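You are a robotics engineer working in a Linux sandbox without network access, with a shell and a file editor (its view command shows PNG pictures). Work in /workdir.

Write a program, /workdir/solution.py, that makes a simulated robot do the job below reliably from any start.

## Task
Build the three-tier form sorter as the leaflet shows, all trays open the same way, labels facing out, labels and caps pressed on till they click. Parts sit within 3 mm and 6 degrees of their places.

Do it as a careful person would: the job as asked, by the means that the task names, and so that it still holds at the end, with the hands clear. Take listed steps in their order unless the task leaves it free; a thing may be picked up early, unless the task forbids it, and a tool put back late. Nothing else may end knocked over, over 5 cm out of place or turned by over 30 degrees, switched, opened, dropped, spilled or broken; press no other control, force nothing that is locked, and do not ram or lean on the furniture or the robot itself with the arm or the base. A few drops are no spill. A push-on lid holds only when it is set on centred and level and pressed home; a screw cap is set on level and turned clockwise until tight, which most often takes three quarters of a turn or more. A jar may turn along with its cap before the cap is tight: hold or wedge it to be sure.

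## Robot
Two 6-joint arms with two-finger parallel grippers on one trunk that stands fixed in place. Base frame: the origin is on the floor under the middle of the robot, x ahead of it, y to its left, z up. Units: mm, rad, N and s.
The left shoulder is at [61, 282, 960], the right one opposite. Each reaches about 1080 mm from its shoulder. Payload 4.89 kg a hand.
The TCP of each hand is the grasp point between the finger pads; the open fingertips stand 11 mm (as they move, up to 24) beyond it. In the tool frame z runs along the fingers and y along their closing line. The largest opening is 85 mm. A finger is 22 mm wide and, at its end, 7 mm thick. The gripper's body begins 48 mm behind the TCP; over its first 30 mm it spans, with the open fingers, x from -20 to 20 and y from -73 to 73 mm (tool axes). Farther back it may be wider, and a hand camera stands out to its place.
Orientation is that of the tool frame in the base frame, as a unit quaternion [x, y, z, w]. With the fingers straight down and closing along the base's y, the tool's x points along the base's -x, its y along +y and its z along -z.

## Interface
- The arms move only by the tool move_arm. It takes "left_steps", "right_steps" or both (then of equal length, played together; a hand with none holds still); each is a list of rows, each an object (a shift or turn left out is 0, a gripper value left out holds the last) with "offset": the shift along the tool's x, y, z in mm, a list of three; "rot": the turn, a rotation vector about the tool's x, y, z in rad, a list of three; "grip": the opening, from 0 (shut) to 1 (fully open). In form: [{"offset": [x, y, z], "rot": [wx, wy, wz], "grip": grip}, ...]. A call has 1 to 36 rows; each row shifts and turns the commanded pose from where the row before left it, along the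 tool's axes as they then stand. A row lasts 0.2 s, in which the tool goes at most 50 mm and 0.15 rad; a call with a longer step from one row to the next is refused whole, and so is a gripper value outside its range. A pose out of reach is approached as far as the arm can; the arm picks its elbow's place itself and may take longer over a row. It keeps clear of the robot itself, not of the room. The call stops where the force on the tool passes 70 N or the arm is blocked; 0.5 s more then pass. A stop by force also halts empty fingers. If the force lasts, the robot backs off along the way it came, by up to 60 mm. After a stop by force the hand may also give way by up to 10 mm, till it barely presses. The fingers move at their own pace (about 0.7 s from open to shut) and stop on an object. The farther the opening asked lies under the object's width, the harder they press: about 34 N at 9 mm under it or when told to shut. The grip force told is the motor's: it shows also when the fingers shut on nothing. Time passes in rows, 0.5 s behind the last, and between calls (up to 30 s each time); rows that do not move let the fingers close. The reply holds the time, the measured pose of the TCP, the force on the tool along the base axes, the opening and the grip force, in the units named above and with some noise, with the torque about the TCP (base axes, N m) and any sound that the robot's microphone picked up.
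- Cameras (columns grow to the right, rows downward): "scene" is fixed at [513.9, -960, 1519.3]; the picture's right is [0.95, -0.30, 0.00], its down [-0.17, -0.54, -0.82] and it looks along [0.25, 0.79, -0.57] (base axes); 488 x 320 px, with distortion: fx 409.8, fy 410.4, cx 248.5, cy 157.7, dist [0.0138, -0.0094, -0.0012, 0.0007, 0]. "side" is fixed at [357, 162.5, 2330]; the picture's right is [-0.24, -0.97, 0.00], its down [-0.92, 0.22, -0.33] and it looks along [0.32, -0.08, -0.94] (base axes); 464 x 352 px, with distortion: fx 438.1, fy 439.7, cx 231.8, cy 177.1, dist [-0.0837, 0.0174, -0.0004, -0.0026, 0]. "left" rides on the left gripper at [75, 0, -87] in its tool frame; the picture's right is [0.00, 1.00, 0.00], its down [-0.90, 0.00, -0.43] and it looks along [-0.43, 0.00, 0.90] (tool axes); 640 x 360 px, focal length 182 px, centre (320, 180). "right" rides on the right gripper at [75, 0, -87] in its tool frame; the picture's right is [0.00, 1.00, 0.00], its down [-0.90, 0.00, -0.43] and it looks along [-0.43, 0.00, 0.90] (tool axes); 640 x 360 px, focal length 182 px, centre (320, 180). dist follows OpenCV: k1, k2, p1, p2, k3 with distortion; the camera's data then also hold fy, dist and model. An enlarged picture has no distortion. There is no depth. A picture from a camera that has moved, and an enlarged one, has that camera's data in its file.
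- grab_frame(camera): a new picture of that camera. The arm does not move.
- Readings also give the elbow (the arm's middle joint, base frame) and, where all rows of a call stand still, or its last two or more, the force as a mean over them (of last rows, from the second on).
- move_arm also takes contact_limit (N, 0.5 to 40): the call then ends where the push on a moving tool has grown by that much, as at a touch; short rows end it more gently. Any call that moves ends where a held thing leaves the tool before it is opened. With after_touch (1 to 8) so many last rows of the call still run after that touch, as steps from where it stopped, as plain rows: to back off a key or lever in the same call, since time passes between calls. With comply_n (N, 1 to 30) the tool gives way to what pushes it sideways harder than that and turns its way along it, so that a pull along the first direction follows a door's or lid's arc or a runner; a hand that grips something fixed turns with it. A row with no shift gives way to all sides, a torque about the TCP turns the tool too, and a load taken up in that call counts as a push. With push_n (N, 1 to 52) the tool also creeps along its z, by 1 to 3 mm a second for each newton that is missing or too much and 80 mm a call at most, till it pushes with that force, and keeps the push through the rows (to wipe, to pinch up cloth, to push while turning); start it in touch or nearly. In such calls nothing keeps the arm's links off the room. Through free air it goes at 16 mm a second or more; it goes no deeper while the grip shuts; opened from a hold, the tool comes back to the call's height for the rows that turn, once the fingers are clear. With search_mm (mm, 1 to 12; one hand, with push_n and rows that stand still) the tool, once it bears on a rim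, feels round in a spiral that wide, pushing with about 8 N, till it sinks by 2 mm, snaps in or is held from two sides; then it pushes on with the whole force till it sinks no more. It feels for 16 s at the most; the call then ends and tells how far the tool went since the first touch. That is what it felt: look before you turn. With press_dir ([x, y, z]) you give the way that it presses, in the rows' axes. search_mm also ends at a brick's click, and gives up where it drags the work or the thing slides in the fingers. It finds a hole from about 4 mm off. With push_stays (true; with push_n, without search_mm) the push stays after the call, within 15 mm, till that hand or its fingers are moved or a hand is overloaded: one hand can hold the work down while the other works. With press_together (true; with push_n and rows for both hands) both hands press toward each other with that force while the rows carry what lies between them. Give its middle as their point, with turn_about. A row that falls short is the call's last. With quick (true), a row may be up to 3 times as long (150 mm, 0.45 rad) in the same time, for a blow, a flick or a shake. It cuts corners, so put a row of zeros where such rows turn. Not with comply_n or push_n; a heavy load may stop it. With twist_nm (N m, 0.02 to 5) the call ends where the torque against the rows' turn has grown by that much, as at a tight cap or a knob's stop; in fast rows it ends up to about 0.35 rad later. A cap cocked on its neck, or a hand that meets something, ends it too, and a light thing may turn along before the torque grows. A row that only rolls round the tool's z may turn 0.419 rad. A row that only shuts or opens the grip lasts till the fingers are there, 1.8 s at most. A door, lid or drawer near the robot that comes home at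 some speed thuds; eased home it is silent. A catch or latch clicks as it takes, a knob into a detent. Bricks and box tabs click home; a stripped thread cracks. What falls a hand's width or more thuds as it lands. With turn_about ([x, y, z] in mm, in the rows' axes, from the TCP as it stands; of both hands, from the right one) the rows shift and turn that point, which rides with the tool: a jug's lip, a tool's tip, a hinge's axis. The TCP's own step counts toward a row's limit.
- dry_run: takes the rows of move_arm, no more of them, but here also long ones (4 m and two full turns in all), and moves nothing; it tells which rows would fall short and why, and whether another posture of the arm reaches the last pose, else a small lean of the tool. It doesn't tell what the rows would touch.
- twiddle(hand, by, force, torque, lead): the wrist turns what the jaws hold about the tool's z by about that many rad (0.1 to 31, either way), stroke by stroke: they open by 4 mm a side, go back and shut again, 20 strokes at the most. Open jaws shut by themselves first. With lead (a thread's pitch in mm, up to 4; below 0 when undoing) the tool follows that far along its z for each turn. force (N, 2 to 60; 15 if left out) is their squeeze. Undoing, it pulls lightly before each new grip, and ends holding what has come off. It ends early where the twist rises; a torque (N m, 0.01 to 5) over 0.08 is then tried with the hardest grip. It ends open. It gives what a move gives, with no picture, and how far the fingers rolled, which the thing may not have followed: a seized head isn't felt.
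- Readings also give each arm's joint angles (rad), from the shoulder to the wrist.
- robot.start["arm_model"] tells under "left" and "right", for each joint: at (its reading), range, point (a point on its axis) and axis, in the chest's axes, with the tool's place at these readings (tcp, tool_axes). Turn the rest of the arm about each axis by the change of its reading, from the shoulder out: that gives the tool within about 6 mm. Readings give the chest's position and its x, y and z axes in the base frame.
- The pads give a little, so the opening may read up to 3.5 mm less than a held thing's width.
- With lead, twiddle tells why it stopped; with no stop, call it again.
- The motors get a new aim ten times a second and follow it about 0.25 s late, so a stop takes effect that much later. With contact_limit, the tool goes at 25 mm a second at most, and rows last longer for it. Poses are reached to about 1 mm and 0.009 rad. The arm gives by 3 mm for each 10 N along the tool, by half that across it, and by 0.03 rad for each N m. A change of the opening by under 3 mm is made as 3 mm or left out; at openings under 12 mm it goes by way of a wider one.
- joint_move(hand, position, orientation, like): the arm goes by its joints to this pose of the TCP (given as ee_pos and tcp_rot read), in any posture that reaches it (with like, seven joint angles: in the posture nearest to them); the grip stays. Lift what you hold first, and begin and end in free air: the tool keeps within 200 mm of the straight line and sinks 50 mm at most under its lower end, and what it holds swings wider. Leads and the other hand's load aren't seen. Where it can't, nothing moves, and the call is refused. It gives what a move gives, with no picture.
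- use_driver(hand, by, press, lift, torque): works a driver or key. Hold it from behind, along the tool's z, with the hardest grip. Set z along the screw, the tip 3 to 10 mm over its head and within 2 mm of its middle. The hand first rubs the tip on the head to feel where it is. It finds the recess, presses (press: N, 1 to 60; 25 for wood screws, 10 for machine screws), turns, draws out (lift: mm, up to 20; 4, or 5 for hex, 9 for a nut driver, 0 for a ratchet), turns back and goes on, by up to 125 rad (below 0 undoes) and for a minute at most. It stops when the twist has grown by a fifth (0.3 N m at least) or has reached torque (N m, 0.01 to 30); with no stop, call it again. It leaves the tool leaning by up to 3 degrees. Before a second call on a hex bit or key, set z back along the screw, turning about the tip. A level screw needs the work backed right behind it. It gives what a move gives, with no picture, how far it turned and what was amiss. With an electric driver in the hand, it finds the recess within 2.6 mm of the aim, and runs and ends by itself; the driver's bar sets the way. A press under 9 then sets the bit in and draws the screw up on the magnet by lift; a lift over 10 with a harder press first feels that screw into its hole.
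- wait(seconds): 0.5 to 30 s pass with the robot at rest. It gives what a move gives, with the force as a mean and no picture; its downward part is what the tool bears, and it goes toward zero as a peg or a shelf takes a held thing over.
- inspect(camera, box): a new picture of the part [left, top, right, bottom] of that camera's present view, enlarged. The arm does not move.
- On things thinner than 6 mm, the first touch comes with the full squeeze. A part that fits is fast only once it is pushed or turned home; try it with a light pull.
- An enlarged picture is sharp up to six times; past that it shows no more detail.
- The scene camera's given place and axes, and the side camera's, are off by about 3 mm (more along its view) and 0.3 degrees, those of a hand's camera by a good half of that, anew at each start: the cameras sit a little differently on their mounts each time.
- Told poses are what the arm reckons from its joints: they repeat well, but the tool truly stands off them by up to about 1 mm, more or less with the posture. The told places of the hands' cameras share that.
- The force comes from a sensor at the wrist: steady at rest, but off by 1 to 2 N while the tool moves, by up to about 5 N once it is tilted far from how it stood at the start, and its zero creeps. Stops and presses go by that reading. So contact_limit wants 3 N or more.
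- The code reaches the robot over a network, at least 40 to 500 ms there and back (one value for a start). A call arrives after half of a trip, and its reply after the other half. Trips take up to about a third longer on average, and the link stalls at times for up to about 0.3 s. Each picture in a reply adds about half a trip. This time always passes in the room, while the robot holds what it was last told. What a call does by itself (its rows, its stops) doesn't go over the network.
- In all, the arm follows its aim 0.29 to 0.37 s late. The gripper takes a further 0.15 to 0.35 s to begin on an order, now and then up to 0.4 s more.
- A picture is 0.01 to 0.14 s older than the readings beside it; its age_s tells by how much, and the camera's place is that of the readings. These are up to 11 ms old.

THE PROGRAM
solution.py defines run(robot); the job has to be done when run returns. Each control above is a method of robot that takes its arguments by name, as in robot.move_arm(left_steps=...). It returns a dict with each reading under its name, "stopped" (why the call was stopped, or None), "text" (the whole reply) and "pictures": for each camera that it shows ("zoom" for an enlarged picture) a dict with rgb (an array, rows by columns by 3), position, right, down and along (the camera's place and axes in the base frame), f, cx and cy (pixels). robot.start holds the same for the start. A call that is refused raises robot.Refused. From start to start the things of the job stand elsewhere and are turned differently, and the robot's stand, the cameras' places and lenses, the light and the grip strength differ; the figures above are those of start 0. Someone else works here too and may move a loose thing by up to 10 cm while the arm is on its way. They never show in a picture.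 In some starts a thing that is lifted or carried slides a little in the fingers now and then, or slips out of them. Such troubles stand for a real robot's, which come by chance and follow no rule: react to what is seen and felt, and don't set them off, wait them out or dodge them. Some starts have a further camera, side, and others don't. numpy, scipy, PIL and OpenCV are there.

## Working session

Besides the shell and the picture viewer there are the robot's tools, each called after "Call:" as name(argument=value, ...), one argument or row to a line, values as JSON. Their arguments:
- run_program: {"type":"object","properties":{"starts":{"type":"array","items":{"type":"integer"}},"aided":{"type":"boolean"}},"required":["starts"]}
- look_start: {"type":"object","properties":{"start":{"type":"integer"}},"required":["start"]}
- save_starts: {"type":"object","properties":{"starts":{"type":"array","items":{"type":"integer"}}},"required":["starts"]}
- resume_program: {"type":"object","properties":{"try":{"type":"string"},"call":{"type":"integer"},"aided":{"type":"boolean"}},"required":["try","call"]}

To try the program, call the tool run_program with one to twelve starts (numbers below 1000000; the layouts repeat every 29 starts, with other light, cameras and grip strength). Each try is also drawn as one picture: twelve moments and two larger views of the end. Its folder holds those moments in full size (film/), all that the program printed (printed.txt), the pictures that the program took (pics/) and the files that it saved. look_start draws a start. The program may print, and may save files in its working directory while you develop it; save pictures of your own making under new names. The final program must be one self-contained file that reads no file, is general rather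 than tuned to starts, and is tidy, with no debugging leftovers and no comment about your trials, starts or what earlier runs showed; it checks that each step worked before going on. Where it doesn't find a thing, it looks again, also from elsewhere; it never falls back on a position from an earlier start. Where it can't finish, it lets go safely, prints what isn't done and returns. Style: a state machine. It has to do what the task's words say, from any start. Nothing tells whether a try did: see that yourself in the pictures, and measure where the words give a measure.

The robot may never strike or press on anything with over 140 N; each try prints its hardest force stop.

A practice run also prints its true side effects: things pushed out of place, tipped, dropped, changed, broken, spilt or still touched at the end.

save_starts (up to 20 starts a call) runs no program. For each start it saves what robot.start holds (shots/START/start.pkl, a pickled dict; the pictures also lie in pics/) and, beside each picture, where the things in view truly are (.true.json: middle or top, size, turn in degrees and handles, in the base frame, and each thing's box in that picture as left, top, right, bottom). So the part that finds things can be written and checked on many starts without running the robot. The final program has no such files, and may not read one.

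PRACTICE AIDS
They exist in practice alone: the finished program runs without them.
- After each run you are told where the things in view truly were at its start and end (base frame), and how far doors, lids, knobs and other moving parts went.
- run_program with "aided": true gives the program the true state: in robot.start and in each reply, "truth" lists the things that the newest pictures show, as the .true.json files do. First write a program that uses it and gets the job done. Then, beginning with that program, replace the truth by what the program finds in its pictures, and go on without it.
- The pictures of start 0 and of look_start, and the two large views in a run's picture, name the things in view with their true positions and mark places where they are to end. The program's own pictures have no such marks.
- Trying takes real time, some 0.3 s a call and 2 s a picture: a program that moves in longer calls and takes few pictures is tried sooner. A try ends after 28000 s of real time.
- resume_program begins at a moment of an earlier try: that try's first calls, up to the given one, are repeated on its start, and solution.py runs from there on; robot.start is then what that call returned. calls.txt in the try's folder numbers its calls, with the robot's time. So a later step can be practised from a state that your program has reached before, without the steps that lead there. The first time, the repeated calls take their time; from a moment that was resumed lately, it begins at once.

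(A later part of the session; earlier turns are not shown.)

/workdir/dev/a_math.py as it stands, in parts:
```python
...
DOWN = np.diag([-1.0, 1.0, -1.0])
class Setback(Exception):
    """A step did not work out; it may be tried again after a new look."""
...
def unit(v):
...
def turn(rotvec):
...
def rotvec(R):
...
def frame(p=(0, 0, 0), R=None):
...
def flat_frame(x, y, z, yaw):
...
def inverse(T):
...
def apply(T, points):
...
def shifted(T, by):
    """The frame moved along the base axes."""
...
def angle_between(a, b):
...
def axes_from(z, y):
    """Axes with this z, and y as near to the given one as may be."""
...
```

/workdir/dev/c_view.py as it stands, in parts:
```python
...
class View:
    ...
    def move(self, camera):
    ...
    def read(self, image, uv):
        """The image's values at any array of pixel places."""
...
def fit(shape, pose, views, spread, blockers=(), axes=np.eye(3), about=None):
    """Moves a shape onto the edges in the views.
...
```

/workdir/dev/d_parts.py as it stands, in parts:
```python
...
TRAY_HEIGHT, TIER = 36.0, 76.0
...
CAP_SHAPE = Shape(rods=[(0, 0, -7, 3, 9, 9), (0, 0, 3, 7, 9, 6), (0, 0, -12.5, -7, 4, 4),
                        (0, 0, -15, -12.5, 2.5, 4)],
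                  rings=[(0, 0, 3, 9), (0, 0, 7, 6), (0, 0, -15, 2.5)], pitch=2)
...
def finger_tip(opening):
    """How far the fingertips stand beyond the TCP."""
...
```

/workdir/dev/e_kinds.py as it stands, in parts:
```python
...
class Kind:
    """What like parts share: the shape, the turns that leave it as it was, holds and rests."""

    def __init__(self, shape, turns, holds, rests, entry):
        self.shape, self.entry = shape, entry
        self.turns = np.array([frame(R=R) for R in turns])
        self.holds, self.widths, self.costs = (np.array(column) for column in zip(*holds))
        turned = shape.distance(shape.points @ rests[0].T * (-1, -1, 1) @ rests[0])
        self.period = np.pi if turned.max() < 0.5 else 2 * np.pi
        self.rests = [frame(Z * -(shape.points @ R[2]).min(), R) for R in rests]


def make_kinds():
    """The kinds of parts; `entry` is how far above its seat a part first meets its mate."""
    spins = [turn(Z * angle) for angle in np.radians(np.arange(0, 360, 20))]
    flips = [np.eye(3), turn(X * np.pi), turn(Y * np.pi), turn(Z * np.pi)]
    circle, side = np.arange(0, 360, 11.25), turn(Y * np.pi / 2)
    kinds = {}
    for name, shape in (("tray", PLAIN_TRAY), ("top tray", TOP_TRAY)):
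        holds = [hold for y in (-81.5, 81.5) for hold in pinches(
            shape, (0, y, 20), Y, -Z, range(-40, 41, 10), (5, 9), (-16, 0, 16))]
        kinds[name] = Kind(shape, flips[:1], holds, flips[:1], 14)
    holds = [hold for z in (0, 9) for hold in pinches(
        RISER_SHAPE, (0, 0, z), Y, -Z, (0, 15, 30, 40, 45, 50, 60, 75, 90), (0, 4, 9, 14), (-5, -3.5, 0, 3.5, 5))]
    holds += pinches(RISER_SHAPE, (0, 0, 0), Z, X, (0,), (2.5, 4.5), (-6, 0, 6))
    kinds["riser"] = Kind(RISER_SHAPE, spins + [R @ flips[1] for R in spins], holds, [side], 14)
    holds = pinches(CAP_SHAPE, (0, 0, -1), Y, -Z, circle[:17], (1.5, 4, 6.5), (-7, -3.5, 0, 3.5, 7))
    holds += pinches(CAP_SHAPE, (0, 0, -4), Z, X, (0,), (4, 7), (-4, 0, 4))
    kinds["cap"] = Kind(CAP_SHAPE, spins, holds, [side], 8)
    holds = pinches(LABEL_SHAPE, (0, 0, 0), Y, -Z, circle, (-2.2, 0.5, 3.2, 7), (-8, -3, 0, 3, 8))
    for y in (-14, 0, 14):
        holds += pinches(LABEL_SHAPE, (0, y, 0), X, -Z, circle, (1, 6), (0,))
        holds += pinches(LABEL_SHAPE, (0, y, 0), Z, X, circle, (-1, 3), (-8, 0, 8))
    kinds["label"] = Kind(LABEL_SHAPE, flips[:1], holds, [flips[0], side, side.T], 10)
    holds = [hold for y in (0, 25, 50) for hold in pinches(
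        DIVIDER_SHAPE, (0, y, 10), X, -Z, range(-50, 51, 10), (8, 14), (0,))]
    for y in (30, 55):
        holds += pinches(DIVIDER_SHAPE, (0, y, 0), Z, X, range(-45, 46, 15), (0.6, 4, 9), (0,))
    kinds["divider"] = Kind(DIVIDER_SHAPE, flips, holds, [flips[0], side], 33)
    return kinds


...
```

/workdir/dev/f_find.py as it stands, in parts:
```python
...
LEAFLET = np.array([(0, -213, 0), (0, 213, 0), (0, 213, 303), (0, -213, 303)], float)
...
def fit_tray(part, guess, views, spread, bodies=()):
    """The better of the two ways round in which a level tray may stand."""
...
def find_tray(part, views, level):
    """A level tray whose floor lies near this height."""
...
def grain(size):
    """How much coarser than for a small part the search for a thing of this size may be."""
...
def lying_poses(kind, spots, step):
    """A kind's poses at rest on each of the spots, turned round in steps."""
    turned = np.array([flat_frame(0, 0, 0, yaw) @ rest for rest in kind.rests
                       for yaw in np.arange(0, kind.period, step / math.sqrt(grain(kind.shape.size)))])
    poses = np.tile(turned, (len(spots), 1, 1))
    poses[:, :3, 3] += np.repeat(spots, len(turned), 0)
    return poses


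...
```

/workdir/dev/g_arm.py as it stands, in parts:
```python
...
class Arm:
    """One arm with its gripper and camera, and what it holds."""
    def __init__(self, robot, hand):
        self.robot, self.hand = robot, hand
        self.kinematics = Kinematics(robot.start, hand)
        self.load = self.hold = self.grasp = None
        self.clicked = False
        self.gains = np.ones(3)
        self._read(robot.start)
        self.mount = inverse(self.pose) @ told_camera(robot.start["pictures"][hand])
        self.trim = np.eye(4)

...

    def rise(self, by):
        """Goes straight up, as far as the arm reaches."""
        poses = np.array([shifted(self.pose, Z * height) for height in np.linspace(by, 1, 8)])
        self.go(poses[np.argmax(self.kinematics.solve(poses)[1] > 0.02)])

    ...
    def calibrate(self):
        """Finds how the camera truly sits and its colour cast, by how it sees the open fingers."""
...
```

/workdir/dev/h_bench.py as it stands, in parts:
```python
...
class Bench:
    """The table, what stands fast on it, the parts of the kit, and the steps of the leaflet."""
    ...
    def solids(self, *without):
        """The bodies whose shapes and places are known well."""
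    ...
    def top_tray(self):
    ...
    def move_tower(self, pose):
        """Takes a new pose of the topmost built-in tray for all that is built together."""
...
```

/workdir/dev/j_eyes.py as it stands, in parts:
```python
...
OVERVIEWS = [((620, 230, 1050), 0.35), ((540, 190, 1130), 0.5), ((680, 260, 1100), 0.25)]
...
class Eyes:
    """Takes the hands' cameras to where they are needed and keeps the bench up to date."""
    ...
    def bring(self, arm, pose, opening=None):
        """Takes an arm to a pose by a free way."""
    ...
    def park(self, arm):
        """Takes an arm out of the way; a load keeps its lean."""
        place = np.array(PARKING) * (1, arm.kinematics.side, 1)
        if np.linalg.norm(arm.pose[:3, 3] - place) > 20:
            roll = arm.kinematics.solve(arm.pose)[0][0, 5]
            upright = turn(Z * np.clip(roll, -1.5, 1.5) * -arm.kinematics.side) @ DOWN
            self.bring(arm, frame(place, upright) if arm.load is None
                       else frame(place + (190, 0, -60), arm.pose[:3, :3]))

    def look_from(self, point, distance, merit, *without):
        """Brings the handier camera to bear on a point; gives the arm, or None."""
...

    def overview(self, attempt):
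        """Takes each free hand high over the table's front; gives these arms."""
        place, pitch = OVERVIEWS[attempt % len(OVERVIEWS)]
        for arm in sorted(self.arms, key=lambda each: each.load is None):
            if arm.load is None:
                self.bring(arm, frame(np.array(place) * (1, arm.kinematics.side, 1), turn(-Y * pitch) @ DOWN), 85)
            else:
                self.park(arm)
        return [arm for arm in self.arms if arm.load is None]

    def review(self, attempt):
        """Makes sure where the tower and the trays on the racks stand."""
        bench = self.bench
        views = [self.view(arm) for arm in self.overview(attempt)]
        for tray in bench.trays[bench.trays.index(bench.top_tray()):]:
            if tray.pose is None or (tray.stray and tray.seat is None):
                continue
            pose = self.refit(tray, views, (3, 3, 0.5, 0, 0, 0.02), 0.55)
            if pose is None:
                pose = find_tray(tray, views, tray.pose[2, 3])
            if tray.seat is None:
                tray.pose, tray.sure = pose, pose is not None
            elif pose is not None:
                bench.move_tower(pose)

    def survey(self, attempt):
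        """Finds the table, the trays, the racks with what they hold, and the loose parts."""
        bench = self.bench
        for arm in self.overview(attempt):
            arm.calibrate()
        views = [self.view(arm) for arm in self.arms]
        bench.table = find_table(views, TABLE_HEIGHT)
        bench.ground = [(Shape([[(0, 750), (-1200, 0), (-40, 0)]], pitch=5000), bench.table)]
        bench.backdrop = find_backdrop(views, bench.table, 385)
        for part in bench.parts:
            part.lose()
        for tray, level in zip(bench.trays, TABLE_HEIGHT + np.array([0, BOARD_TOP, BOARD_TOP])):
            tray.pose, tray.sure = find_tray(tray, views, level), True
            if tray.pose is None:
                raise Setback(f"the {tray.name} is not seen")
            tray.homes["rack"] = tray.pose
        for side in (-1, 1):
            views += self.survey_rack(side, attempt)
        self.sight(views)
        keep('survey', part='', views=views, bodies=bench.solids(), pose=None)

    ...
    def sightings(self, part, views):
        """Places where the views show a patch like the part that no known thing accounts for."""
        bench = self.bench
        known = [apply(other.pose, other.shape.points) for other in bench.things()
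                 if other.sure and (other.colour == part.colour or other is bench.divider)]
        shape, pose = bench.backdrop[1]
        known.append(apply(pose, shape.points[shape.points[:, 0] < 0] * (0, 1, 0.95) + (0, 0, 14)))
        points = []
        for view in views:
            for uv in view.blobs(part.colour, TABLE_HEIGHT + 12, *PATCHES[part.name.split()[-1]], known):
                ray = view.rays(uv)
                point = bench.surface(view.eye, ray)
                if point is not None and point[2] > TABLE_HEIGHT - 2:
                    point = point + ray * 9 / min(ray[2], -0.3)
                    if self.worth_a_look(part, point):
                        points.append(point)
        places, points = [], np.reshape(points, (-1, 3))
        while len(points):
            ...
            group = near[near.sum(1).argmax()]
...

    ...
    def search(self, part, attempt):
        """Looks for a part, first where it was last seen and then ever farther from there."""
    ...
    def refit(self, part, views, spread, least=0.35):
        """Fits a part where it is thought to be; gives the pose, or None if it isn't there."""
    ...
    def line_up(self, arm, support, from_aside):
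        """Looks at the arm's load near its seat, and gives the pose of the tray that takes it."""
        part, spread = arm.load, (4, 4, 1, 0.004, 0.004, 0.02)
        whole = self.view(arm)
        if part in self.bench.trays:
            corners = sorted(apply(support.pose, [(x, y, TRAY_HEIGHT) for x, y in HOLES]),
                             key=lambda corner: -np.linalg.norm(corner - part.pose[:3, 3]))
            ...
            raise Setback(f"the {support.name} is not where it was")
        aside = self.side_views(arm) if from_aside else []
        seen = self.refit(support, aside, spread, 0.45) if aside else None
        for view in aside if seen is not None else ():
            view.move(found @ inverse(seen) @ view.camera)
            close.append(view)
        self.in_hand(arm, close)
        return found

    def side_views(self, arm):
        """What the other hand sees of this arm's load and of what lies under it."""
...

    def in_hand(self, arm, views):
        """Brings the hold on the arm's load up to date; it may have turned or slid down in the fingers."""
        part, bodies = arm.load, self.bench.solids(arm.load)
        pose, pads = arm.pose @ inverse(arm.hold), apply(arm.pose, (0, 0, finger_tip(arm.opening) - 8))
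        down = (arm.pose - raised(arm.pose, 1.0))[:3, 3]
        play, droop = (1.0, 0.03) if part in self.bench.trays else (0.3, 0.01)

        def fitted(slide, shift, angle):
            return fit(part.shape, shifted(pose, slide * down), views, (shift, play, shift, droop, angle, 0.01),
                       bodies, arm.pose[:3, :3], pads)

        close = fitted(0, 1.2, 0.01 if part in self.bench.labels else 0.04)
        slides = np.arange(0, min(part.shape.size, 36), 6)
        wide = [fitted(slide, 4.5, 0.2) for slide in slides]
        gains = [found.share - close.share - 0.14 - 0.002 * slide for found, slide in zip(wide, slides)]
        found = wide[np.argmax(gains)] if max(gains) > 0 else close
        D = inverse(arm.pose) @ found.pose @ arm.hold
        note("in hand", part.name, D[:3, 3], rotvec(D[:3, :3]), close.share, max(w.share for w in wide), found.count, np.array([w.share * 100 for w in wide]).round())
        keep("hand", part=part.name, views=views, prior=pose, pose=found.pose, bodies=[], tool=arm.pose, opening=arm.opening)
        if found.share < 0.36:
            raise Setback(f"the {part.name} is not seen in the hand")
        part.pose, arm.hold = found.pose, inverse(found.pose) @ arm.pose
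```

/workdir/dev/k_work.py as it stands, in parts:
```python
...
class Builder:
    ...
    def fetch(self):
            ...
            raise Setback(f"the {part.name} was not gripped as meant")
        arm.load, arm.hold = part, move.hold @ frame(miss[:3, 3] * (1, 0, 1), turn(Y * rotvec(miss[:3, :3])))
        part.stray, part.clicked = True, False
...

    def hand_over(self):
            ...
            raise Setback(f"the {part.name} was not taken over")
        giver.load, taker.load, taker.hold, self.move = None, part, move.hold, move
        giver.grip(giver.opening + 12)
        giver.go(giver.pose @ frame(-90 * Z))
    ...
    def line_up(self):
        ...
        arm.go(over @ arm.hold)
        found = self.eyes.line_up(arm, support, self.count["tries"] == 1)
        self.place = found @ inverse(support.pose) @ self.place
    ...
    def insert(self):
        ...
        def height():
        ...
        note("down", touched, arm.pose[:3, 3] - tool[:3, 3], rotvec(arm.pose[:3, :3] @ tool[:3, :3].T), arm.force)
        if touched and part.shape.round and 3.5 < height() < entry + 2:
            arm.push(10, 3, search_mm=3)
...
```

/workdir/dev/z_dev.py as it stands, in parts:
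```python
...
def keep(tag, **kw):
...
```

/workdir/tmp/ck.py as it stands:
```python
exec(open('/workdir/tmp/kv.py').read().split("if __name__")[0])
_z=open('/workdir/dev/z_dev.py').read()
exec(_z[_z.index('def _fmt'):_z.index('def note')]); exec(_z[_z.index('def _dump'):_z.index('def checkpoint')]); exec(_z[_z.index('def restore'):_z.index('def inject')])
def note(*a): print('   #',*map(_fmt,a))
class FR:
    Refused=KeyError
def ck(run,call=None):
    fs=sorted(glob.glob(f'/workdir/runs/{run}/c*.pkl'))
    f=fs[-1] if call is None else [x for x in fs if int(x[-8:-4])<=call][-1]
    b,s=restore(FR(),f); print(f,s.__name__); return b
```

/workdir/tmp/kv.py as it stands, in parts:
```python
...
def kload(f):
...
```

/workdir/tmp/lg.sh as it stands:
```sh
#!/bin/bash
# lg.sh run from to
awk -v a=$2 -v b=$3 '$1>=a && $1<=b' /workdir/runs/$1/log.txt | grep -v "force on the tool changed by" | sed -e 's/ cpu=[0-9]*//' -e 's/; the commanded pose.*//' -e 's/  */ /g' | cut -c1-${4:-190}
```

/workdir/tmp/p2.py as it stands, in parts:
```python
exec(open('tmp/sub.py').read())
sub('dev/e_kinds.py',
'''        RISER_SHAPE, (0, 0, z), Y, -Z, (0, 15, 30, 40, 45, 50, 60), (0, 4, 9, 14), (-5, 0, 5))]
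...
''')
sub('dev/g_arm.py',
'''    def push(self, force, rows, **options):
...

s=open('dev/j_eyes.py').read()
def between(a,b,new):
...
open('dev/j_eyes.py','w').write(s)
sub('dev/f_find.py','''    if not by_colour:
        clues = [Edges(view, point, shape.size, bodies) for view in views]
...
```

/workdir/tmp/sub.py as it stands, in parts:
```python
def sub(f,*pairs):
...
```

View /workdir/tmp/a.png

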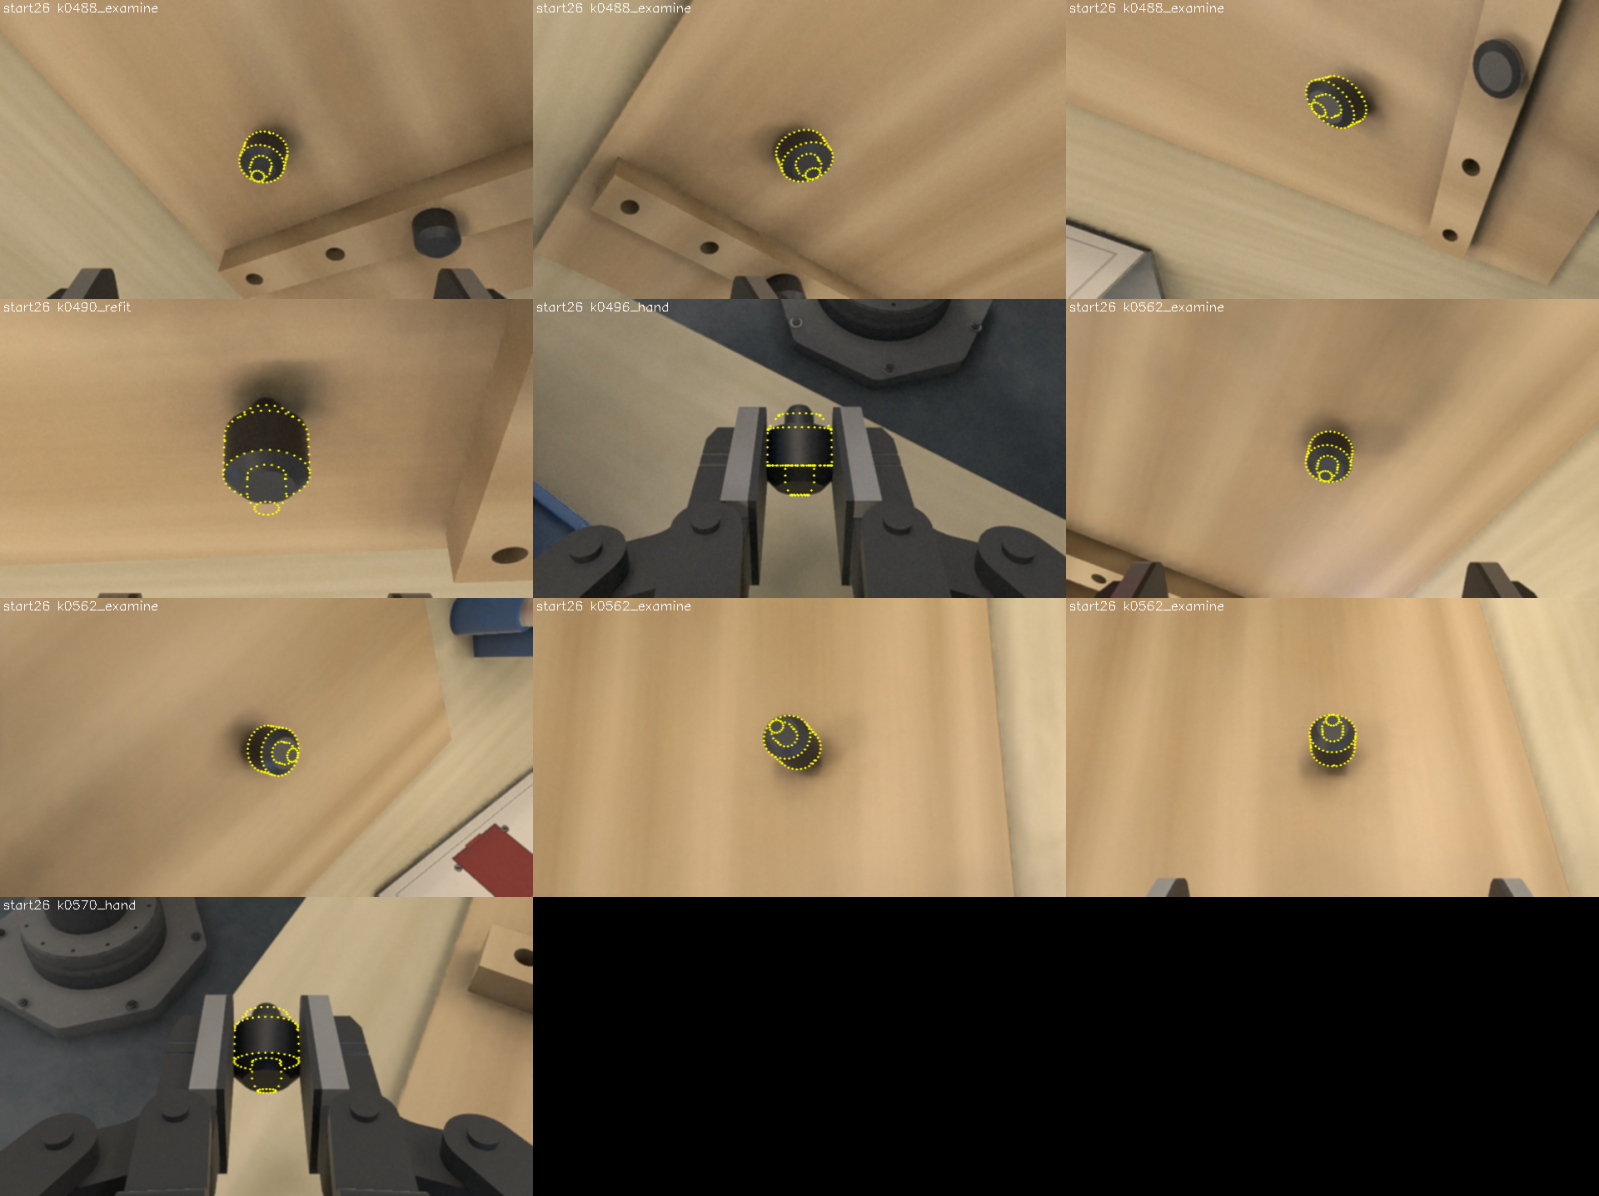

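```bash
cd /workdir && cp -r dev old/dev_$(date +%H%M) && cat > tmp/p1.py <<'EOF'
exec(open('tmp/sub.py').read())
sub('dev/e_kinds.py',
'''    """What like parts share: the shape, the turns that leave it as it was, holds and rests."""

    def __init__(self, shape, turns, holds, rests, entry):''',
'''    """What like parts share: the shape, the turns that leave it as it was, and the holds.

    A part may be laid down in one of its rests; after a fall it may also stand on a perch.
    The entry tells how far above its seat it first meets its mate.
    """

    def __init__(self, shape, turns, holds, rests, entry, perches=()):''',
'''        self.rests = [frame(Z * -(shape.points @ R[2]).min(), R) for R in rests]
''','''        self.rests, self.perches = ([frame(Z * -(shape.points @ R[2]).min(), R) for R in each]
                                    for each in (rests, perches))
''',
'''    """The kinds of parts; `entry` is how far above its seat a part first meets its mate."""
''','',
'Kind(CAP_SHAPE, spins, holds, [side], 8)','Kind(CAP_SHAPE, spins, holds, [side], 8, flips[:2])')
sub('dev/f_find.py',
'''math.sqrt(grain(kind.shape.size)))])
''','''math.sqrt(grain(kind.shape.size)))]
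                      + kind.perches)
''')
sub('dev/g_arm.py',
'self.load = self.hold = self.grasp = None','self.load = self.hold = self.grasp = self.plumb = None',
'''    def rise(self, by):''','''    def take(self, part, hold):
        """Notes the load, the tool's pose in its frame, and which way was down as it was gripped."""
        self.load, self.hold, self.grasp, self.plumb = part, hold, hold, self.downward()

    def downward(self):
        """The way down between the finger pads, in the tool frame."""
        return unit(-self.pose[2, :3] * (1, 0, 1))

    def rise(self, by):''')
s=open('dev/j_eyes.py').read()
s=s[:s.index('    def in_hand(')]+'''    def in_hand(self, arm, views):
        """Brings the hold on the arm's load up to date; tells whether it has moved in the fingers."""
        part, bodies, R = arm.load, self.bench.solids(arm.load), arm.pose[:3, :3]
        pose, pads = arm.pose @ inverse(arm.grasp), apply(arm.pose, (0, 0, finger_tip(arm.opening) - 8))
        play, droop = (1.0, 0.03) if part in self.bench.trays else (0.3, 0.01)

        def fitted(down, slide, aside, along, angle):
            return fit(part.shape, shifted(pose, slide * R @ down), views,
                       (aside, play, along, droop, angle, 0.01), bodies, R @ axes_from(down, Y), pads)

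        close = found = fitted(arm.plumb, 0, 1.2, 0.6, 0.01 if part in self.bench.labels else 0.04)
        least = close.share + (0.14 if len(views) == 1 else 0.05)
        ways = [arm.plumb] + [arm.downward()] * (angle_between(arm.plumb, arm.downward()) > 0.3)
        for down, slide in itertools.product(ways, np.arange(0, min(part.shape.size, 36), 6)):
            wide = fitted(down, slide, 2.5, 4.5, 0.2)
            if wide.share - 0.002 * slide > least:
                found, least = wide, wide.share - 0.002 * slide
        D = inverse(arm.pose) @ found.pose @ arm.grasp
        note("in hand", part.name, found.pose[:3, 3] - pose[:3, 3], rotvec(D[:3, :3]), close.share, found.share, found.count)
        keep("hand", part=part.name, views=views, prior=pose, pose=found.pose, bodies=[], tool=arm.pose, opening=arm.opening, plumb=arm.plumb)
        if found.share < 0.36:
            raise Setback(f"the {part.name} is not seen in the hand")
        part.pose, arm.hold = found.pose, inverse(found.pose) @ arm.pose
        return found is not close
'''
open('dev/j_eyes.py','w').write(s)
sub('dev/j_eyes.py',
'''        """Takes an arm out of the way; a load keeps its lean."""''','''        """Takes an empty hand out of the way."""''',
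'''            self.bring(arm, frame(place, upright) if arm.load is None
                       else frame(place + (190, 0, -60), arm.pose[:3, :3]))
''','''            self.bring(arm, frame(place, upright))
''',
s[s.index('    def overview('):s.index('    def survey(')],
'''    def overview(self, attempt):
        """Takes both hands high over the table's front."""
        place, pitch = OVERVIEWS[attempt % len(OVERVIEWS)]
        for arm in sorted(self.arms, key=lambda each: each.kinematics.side * each.pose[1, 3]):
            self.bring(arm, frame(np.array(place) * (1, arm.kinematics.side, 1), turn(-Y * pitch) @ DOWN), 85)

    def locate_tray(self, tray, level, arms, views):
        """The pose of a level tray, or None; enlarged pictures tell which way it opens."""
        pose = find_tray(tray, views, level)
        if pose is None:
            return None
        close = [self.view(arm, pose[:3, 3], 135) for arm in arms]
        keep("tray", part=tray.name, views=close, bodies=[], pose=pose)
        return fit_tray(tray, pose, close, (2, 2, 0.3, 0, 0, 0.01)).pose

    def review(self, attempt):
        """Makes sure where the tower stands and, with both hands free, the trays on the racks."""
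        bench, top = self.bench, self.bench.top_tray()
        if all(arm.load is None for arm in self.arms):
            self.overview(attempt)
            arms = self.arms
            packed = [tray for tray in bench.trays if tray.sure and not tray.stray and tray.seat is None]
        else:
            arms = [self.look_from(top.pose[:3, 3] + TRAY_HEIGHT * Z, 330, lambda way: 3 * way[2])]
            arms, packed = [arm for arm in arms if arm is not None], []
        views = [self.view(arm) for arm in arms]
        for tray in [top, *packed]:
            pose = self.refit(tray, views, (3, 3, 0.5, 0, 0, 0.02), 0.55)
            if pose is None:
                pose = self.locate_tray(tray, tray.pose[2, 3], arms, views)
            if tray is not top:
                tray.pose, tray.sure = pose, pose is not None
            elif pose is not None:
                bench.move_tower(pose @ flat_frame(0, 0, 0, np.pi * (pose[:3, 0] @ top.pose[:3, 0] < 0)))

''',
'''        for arm in self.overview(attempt):
            arm.calibrate()''','''        self.overview(attempt)
        for arm in self.arms:
            arm.calibrate()''',
'find_tray(tray, views, level), True','self.locate_tray(tray, level, self.arms, views), True',
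'''        shape, pose = bench.backdrop[1]
        known.append(apply(pose, shape.points[shape.points[:, 0] < 0] * (0, 1, 0.95) + (0, 0, 14)))
''','''        known.append(apply(bench.backdrop[1][1], LEAFLET * (1, 0.98, 0.95) + 14 * Z))
''',
'''        aside = self.side_views(arm) if from_aside else []
        seen = self.refit(support, aside, spread, 0.45) if aside else None
        for view in aside if seen is not None else ():
            view.move(found @ inverse(seen) @ view.camera)
            close.append(view)
        self.in_hand(arm, close)
        return found
''','''        if from_aside or self.in_hand(arm, close):
            aside = self.side_views(arm)
            seen = self.refit(support, aside, spread, 0.45)
            for view in aside if seen is not None else ():
                view.move(found @ inverse(seen) @ view.camera)
                close.append(view)
            self.in_hand(arm, close)
        return found
''',
'''        """Looks at the arm's load near its seat, and gives the pose of the tray that takes it."""
''','''        """Looks at the arm's load near its seat, and gives the pose of the tray that takes it.

        A load that has moved in the fingers is also looked at from aside.
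        """
''')
sub('dev/k_work.py',
'arm.load, arm.hold = part, move.hold @ frame(miss[:3, 3] * (1, 0, 1), turn(Y * rotvec(miss[:3, :3])))',
'arm.take(part, move.hold @ frame(miss[:3, 3] * (1, 0, 1), turn(Y * rotvec(miss[:3, :3]))))',
'''        giver.load, taker.load, taker.hold, self.move = None, part, move.hold, move
''','''        taker.take(part, move.hold)
        giver.load, self.move = None, move
''',
'self.count["tries"] == 1)','self.count["tries"] > 0)',
'3.5 < height() < entry + 2','entry - 4.5 < height() < entry + 2')
EOF
python3 tmp/p1.py && ./mk.sh - && cat tmp/t16.py tmp/t23.py; cat tmp/lib.py
```

```text
2551 solution.py
exec(open('/workdir/tmp/kv.py').read().split("if __name__")[0])
B=Bench(); out=[]; name=sys.argv[1]; col=len(sys.argv)>2 and sys.argv[2]=='c'
for f in sorted(glob.glob('/workdir/runs/021_start*/k*_examine.pkl')):
    k=pickle.load(open(f,'rb'))
    if 'truth' not in k or name not in k['part'] or len(k['views'])<2: continue
    k=kload(f); p=next(q for q in B.parts if q.name==k['part']); t=k['truth']; t0=time.time()
    g=identify(p,k['point'],open_spots(k['bodies'],k['point'],p.shape.size,round(3*grain(p.shape.size))),k['views'],k['bodies'],col)
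    if g is None: print(f[-26:-12],None); continue
    e=g.pose[:3,3]-t['centre']; tl=np.degrees(np.arccos(abs(g.pose[2,2]))); tt=min(t['tilt'],180-t['tilt']); f=f.replace('_start',' ')+' '*0
    bad=np.abs(e).max()>2.5 or abs(tl-tt)>6
    if bad or name!='riser':
        print(f[-26:-12],t['centre'],tt,'err',e.round(1),round(tl),f"m{g.merit:.2f} {g.margin:.2f} {g.flat} {time.time()-t0:.0f}s",'BAD'*bool(bad))
    else: print(f"{g.merit:.1f}{'F'*g.flat}",end=' ')
    if bad: out+=[draw(v,[(p.shape,g.pose)],blockers=k['bodies'])[:,100:540] for v in k['views'][:2]]
if out: sheet(out[:24],'tmp/a.png',6,265)
exec(open('/workdir/tmp/ck.py').read())
import re
R=collections.defaultdict(list)
for d in sorted(glob.glob('/workdir/runs/022_start*')):
    g=None; first=True
    for l in open(d+'/log.txt'):
        c=int(l.split()[0])
        if 'gripped' in l: g=None; first=True
        if 'in hand' in l:
            k=pickle.load(open(f'{d}/k{c:04d}_hand.pkl','rb'))
            if g is None: g=inverse(k['tool'])@k['prior']
        m=re.search(r'down True \[(.*?)\]',l)
        if m and first:
            first=False
            h=float(m[1].split()[2]); dv=(k['pose']-k['tool']@g)[:3,3]
            ray=unit(k['pose'][:3,3]-k['views'][0]['camera'][:3,3])
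            R[k['part'].split()[-1]].append((h,dv[2],dv@unit(ray*(1,1,0)),np.degrees(angle_between(ray,-Z)),int(d.split('start')[1]),c))
for k,v in R.items():
    v=np.array(v); ok=v[:,0]<4; print(k,len(v),'h est',v[ok,0].mean().round(2),v[ok,0].std().round(2),'h grasp',(v[ok,0]-v[ok,1]).mean().round(2),(v[ok,0]-v[ok,1]).std().round(2),'lat',v[ok,2].mean().round(2),v[ok,2].std().round(2))
    print(v[~ok|(abs(v[:,1])>2)|(abs(v[:,0]-np.median(v[:,0]))>1.5)])
import glob,sys,pickle,json,time,os
os.environ.setdefault('OPENBLAS_NUM_THREADS','1')
for _f in sorted(glob.glob('/workdir/dev/[a-w]_*.py')): exec(compile(open(_f).read(),_f,'exec'))
from PIL import Image
sys.path.insert(0,'/workdir/tmp'); from sh import sheet
np.set_printoptions(precision=2,suppress=True,linewidth=170)
def rgb_of(v,gamma=.8): return np.clip(((np.exp(v.tone)-14).clip(0)/255)**gamma*255,0,255).astype(np.uint8)
def draw(v,items,a=None,up=1,blockers=()):
    if a is None: a=cv2.resize(rgb_of(v),None,fx=up,fy=up,interpolation=cv2.INTER_CUBIC)
    for k,(shape,pose) in enumerate(items):
        L=shape.outline(apply(inverse(pose),v.eye)); P=apply(pose,L[:,0]); P=P[v.sees(P,blockers)]
        for u in (v.project(P)+.5)*up-.5: cv2.circle(a,(int(u[0]*16),int(u[1]*16)),12,[(255,255,0),(0,255,255),(255,0,255)][k%3],-1,cv2.LINE_AA,4)
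    return a
def load_png(stem):
    p=json.load(open(stem+'.json')); p['rgb']=np.array(Image.open(stem+'.png')); return p
def desc(T):
    return f"[{T[0,3]:.2f} {T[1,3]:.2f} {T[2,3]:.2f}] yaw {np.degrees(yaw_of(T)):.2f} tilt {np.degrees(angle_between(T[:3,2],Z)):.2f}"
```

```bash
cd /workdir && cat > tmp/t25.py <<'EOF'
exec(open('/workdir/tmp/ck.py').read())
import re,types
def note(*a): global LAST; LAST=a
B=Bench(); E=Eyes(B,[],None)
R=collections.defaultdict(list)
for d in sorted(glob.glob('/workdir/runs/022_start*'))[int(sys.argv[1])::2]:
    g=None; first=True
    for l in open(d+'/log.txt'):
        c=int(l.split()[0])
        m=re.search(r' move .*?x\[(.*?)\] z\[(.*?)\]',l)
        if m: plumb=unit((-float(m[1].split()[2]),0,-float(m[2].split()[2])))
        if 'gripped' in l: g=None; first=True
        if 'in hand' in l:
            f=f'{d}/k{c:04d}_hand.pkl'; k=pickle.load(open(f,'rb'))
            if g is None: g=inverse(k['prior'])@k['tool']
        m=re.search(r'down True \[(.*?)\]',l)
        if m and first:
            first=False; k=kload(f)
            p=next(q for q in B.parts if q.name==k['part'])
            a=Arm.__new__(Arm); a.pose=k['tool']; a.opening=k['opening']; a.load=p; a.grasp=g; a.plumb=plumb
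            moved=E.in_hand(a,k['views']); P=p.pose; p.pose=None
            h=float(m[1].split()[2]); dv=(P-k['tool']@inverse(g))[:3,3]
            R[k['part'].split()[-1]].append((h,h+P[2,3]-k['pose'][2,3],dv[2],np.hypot(*dv[:2]),np.hypot(*(P-k['pose'])[:2,3]),moved,LAST[4],LAST[5],int(d.split('start')[1]),c))
pickle.dump(dict(R),open(f'/workdir/tmp/t25_{sys.argv[1]}.pkl','wb'))
EOF
(python3 tmp/t25.py 0 & python3 tmp/t25.py 1; wait); python3 - <<'EOF'
import pickle,numpy as np
np.set_printoptions(precision=2,suppress=True,linewidth=170)
A,B=[pickle.load(open(f'/workdir/tmp/t25_{i}.pkl','rb')) for i in (0,1)]
for k in A:
    v=np.array(A[k]+B[k]); ok=(abs(v[:,0])<4)&(v[:,5]==0); print(k,len(v),'old',v[ok,0].mean().round(2),v[ok,0].std().round(2),'new',v[ok,1].mean().round(2),v[ok,1].std().round(2),'lat',v[ok,3].mean().round(2),'dlat',v[ok,4].mean().round(2))
    print(v[~ok])
EOF
```

```text
label 35 old 0.91 0.52 new 1.02 0.52 lat 0.4 dlat 0.12
[[ -0.5   -0.53  -0.16   0.06   0.04   1.     0.68   0.89  13.   365.  ]
 [  1.1    1.12   0.23   2.57   0.07   1.     0.74   0.98  16.    59.  ]
 [  9.5    9.56  -0.15   0.81   0.04   0.     0.94   0.94  16.   207.  ]
 [  0.6    0.86  -0.65   1.32   0.16   1.     0.68   0.89  16.   299.  ]
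 [ -0.2   -0.23  -4.32   0.61   0.01   1.     0.61   0.96  19.    50.  ]
 [  1.3    0.9   -3.23   0.8    0.24   1.     0.55   0.88  14.    55.  ]
 [  8.2    8.72  -0.74   1.43   0.23   0.     0.91   0.91  17.    43.  ]
 [  8.6    8.98  -0.87   0.18   0.18   0.     0.95   0.95  17.   352.  ]
 [ 10.4   10.41   0.36   0.19   0.05   0.     0.95   0.95  20.    88.  ]
 [  0.7    0.7   -0.23   0.64   0.09   1.     0.76   0.97  24.    61.  ]
 [  1.7    1.57  -1.36   4.58   0.52   1.     0.54   0.88  28.   183.  ]]
riser 88 old 0.33 0.76 new 0.31 0.41 lat 0.33 dlat 0.24
[[  3.9    5.12   3.43   0.79   0.03   1.     0.47   0.66  22.   193.  ]]
tray 22 old -0.92 1.01 new -0.58 0.78 lat 0.36 dlat 0.14
[[ -1.7   -3.09  -3.23   0.87   0.55   1.     0.61   0.78  14.   152.  ]
 [ -3.7   -3.33   3.05   2.06   0.2    1.     0.54   0.76  26.   371.  ]
 [ -4.4   -2.17  -0.88   0.31   1.05   0.     0.65   0.65  28.   140.  ]]
divider 11 old 1.8 0.49 new 1.3 0.6 lat 0.29 dlat 0.23
[[ 31.4   30.68   0.35   0.36   0.21   0.     0.95   0.95  16.   411.  ]
 [ 32.7   30.96   2.03   0.04   0.29   0.     0.97   0.97  17.   315.  ]]
cap 40 old 1.06 0.58 new 1.38 0.54 lat 0.29 dlat 0.55
[[ -1.    -0.52  -2.09   1.81   0.27   1.     0.52   0.7   27.   427.  ]
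 [  1.5    1.31  -1.26   3.02   0.52   1.     0.37   0.56  26.   615.  ]]
```

```bash
cd /workdir && tmp/lg.sh 022_start17 0 62 170 | grep -v -E "stock|sighting|==|at home"; echo; tmp/lg.sh 022_start17 305 375 170 | grep -E "refit|in hand|over|down|SETB|move "
```

```text
 4 gains left [102.0 99.0 99.0] 0.89
 6 gains right [101.0 99.0 100.0] 0.98
 30 recognised blue label <842.2 515.9 757.8 x[-0.09 1. -0. ] z[0. 0. 1.]> 2.14 0.31 True False
 30 plan blue label 1.93 0.15 2.07 1.43
 30 move blue label left 1.93 57.60 True <842.2 515.1 777.1 x[-0.09 0.98 0.2 ] z[-0.02 0.19 -0.98]> <708.8 54.8 765.3 x[ 0.98 0.19 -0. ] z[ 0. -0. 1.]>
 32 refit blue label [0.4 0.9 -0.1] [-0.0 -0.0 0.002] 0.80 97 0.89
 35 gripped False [-0.4 -0.3 0.2] [0.007 -0.004 -0.004] 58.10 [0.6 0.0 -0.6]
 38 in hand blue label [-1.7 -0.0 0.7] [-0.003 -0.008 0.004] 0.97 0.96 97 [96.0 96.0 92.0 62.0 66.0 62.0]
 41 refit blue tray [2.0 0.3 0.5] [0.0 -0.002 -0.0] 0.81 423 1.00
 41 in hand blue label [-0.134 -0.009 0.162] [-0.001 0.006 0.002] 0.96 0.94 97 [94.0 91.0 89.0 74.0 74.0 54.0]
 42 over [-1.2 0.6 13.4] [0.007 0.0 0.004] [-0.1 -0.2 -0.7]
 43 down True [0.2 0.1 8.2] [0.005 -0.0 0.001] [0.1 0.0 -1.1]
 44 SETBACK the blue label does not go in
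 47 in hand blue label [-0.2 0.0 0.2] [-0.001 -0.009 0.001] 0.94 0.97 97 [97.0 94.0 88.0 67.0 64.0 72.0]
 50 refit blue tray [1.3 0.3 0.1] [0.0 -0.002 -0.001] 0.83 424 1.00
 53 refit blue tray [0.8 0.1 0.3] [0.002 0.0 -0.002] 0.82 329 1.00
 53 in hand blue label [1.1 0.1 -1.7] [-0.006 0.009 -0.005] 0.72 0.81 191 [81.0 57.0 56.0 46.0 52.0 51.0]
 54 over [-0.8 -0.1 12.9] [-0.002 -0.001 0.005] [0.2 0.1 -0.4]
 55 down True [-0.2 -0.3 1.4] [-0.002 -0.001 0.007] [-0.3 0.0 1.1]
 58 refit blue label [0.6 0.1 0.9] [0.013 -0.048 0.003] 0.88 97 1.00

 310 in hand divider [-0.4 0.0 -0.3] [0.001 0.03 0.0] 0.97 0.99 53 [99.0 99.0 96.0 94.0 95.0 83.0]
 313 refit red tray [0.0 -1.1 -0.8] [-0.001 -0.001 -0.002] 0.81 926 0.99
 313 in hand divider [-0.5 0.0 -0.4] [0.0 0.031 -0.0] 0.99 0.99 51 [99.0 99.0 95.0 88.0 89.0 85.0]
 314 over [0.4 0.6 36.7] [0.001 0.004 -0.0] [1.2 0.4 -0.2]
 315 down True [0.3 0.5 32.7] [0.001 0.004 -0.003] [0.5 -0.4 0.5]
 316 SETBACK the divider does not go in
 316 == recover t=605
 319 in hand divider [-0.4 0.0 -0.4] [0.0 0.022 -0.0] 0.95 0.99 51 [97.0 99.0 96.0 96.0 94.0 90.0]
 322 refit red tray [0.0 -0.1 -0.4] [-0.001 -0.001 -0.001] 0.79 811 0.99
 325 refit red tray [0.3 1.2 -1.3] [0.0 0.0 -0.002] 0.78 521 0.85
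 325 in hand divider [1.2 0.0 1.3] [-0.003 -0.084 0.001] 0.97 0.97 274 [93.0 97.0 97.0 86.0 48.0 43.0]
 326 over [0.0 1.4 35.8] [0.002 0.001 0.007] [0.1 0.0 -0.8]
 327 down True [0.3 -0.8 1.6] [0.001 0.002 -0.004] [0.5 0.7 0.6]
 330 refit divider [1.1 -0.4 1.1] [-0.001 -0.025 -0.004] 0.95 143 1.00
 338 move red label left 1.60 57.60 True <752.2 506.8 777.1 x[-0.1 0.98 0.2 ] z[-0.02 0.19 -0.98]> <711.4 53.7 918.0 x[0.98 0.2 0. ] z[0. 0. 1.]>
 340 refit red label [1.2 -0.1 -0.3] [0.0 -0.001 -0.017] 0.64 74 1.00
 347 in hand red label [-0.3 0.1 0.7] [0.003 -0.007 -0.004] 0.92 0.92 97 [92.0 92.0 92.0 60.0 60.0 74.0]
 350 refit red tray [2.3 1.4 -0.1] [0.0 -0.002 0.001] 0.81 432 1.00
 350 in hand red label [-0.3 0.0 0.5] [0.0 0.004 -0.0] 0.97 0.97 97 [97.0 97.0 94.0 69.0 66.0 77.0]
 351 over [-1.1 0.3 13.8] [-0.002 0.002 0.004] [0.9 0.5 -0.4]
 352 down True [0.1 -0.1 8.6] [-0.004 0.002 0.003] [-0.7 0.3 -0.5]
 353 SETBACK the red label does not go in
 353 == recover t=671
 356 in hand red label [0.1 0.0 -0.2] [0.001 -0.005 0.0] 0.95 0.96 97 [95.0 95.0 96.0 60.0 62.0 50.0]
 359 refit red tray [-0.0 -0.3 -0.1] [0.0 -0.002 0.0] 0.80 415 1.00
 362 refit red tray [-1.4 -0.6 0.6] [0.002 0.001 0.003] 0.75 502 1.00
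 362 in hand red label [-0.135 0.002 0.182] [0.001 0.011 -0.001] 0.89 0.88 97 [88.0 88.0 59.0 63.0 61.0 53.0]
 363 over [-0.0 0.3 12.8] [0.0 -0.005 -0.006] [0.5 0.1 -0.5]
 364 down True [-0.0 0.6 8.0] [0.002 -0.003 -0.006] [1.1 0.2 -0.5]
 365 SETBACK the red label does not go in
 365 == recover t=686
 369 refit red tray [-2.3 -1.3 -0.1] [0.0 -0.0 0.004] 0.79 483 1.00
 373 in hand red label [0.2 -0.0 -0.3] [-0.001 -0.009 0.001] 0.96 0.96 97 [96.0 96.0 96.0 60.0 72.0 75.0]
```

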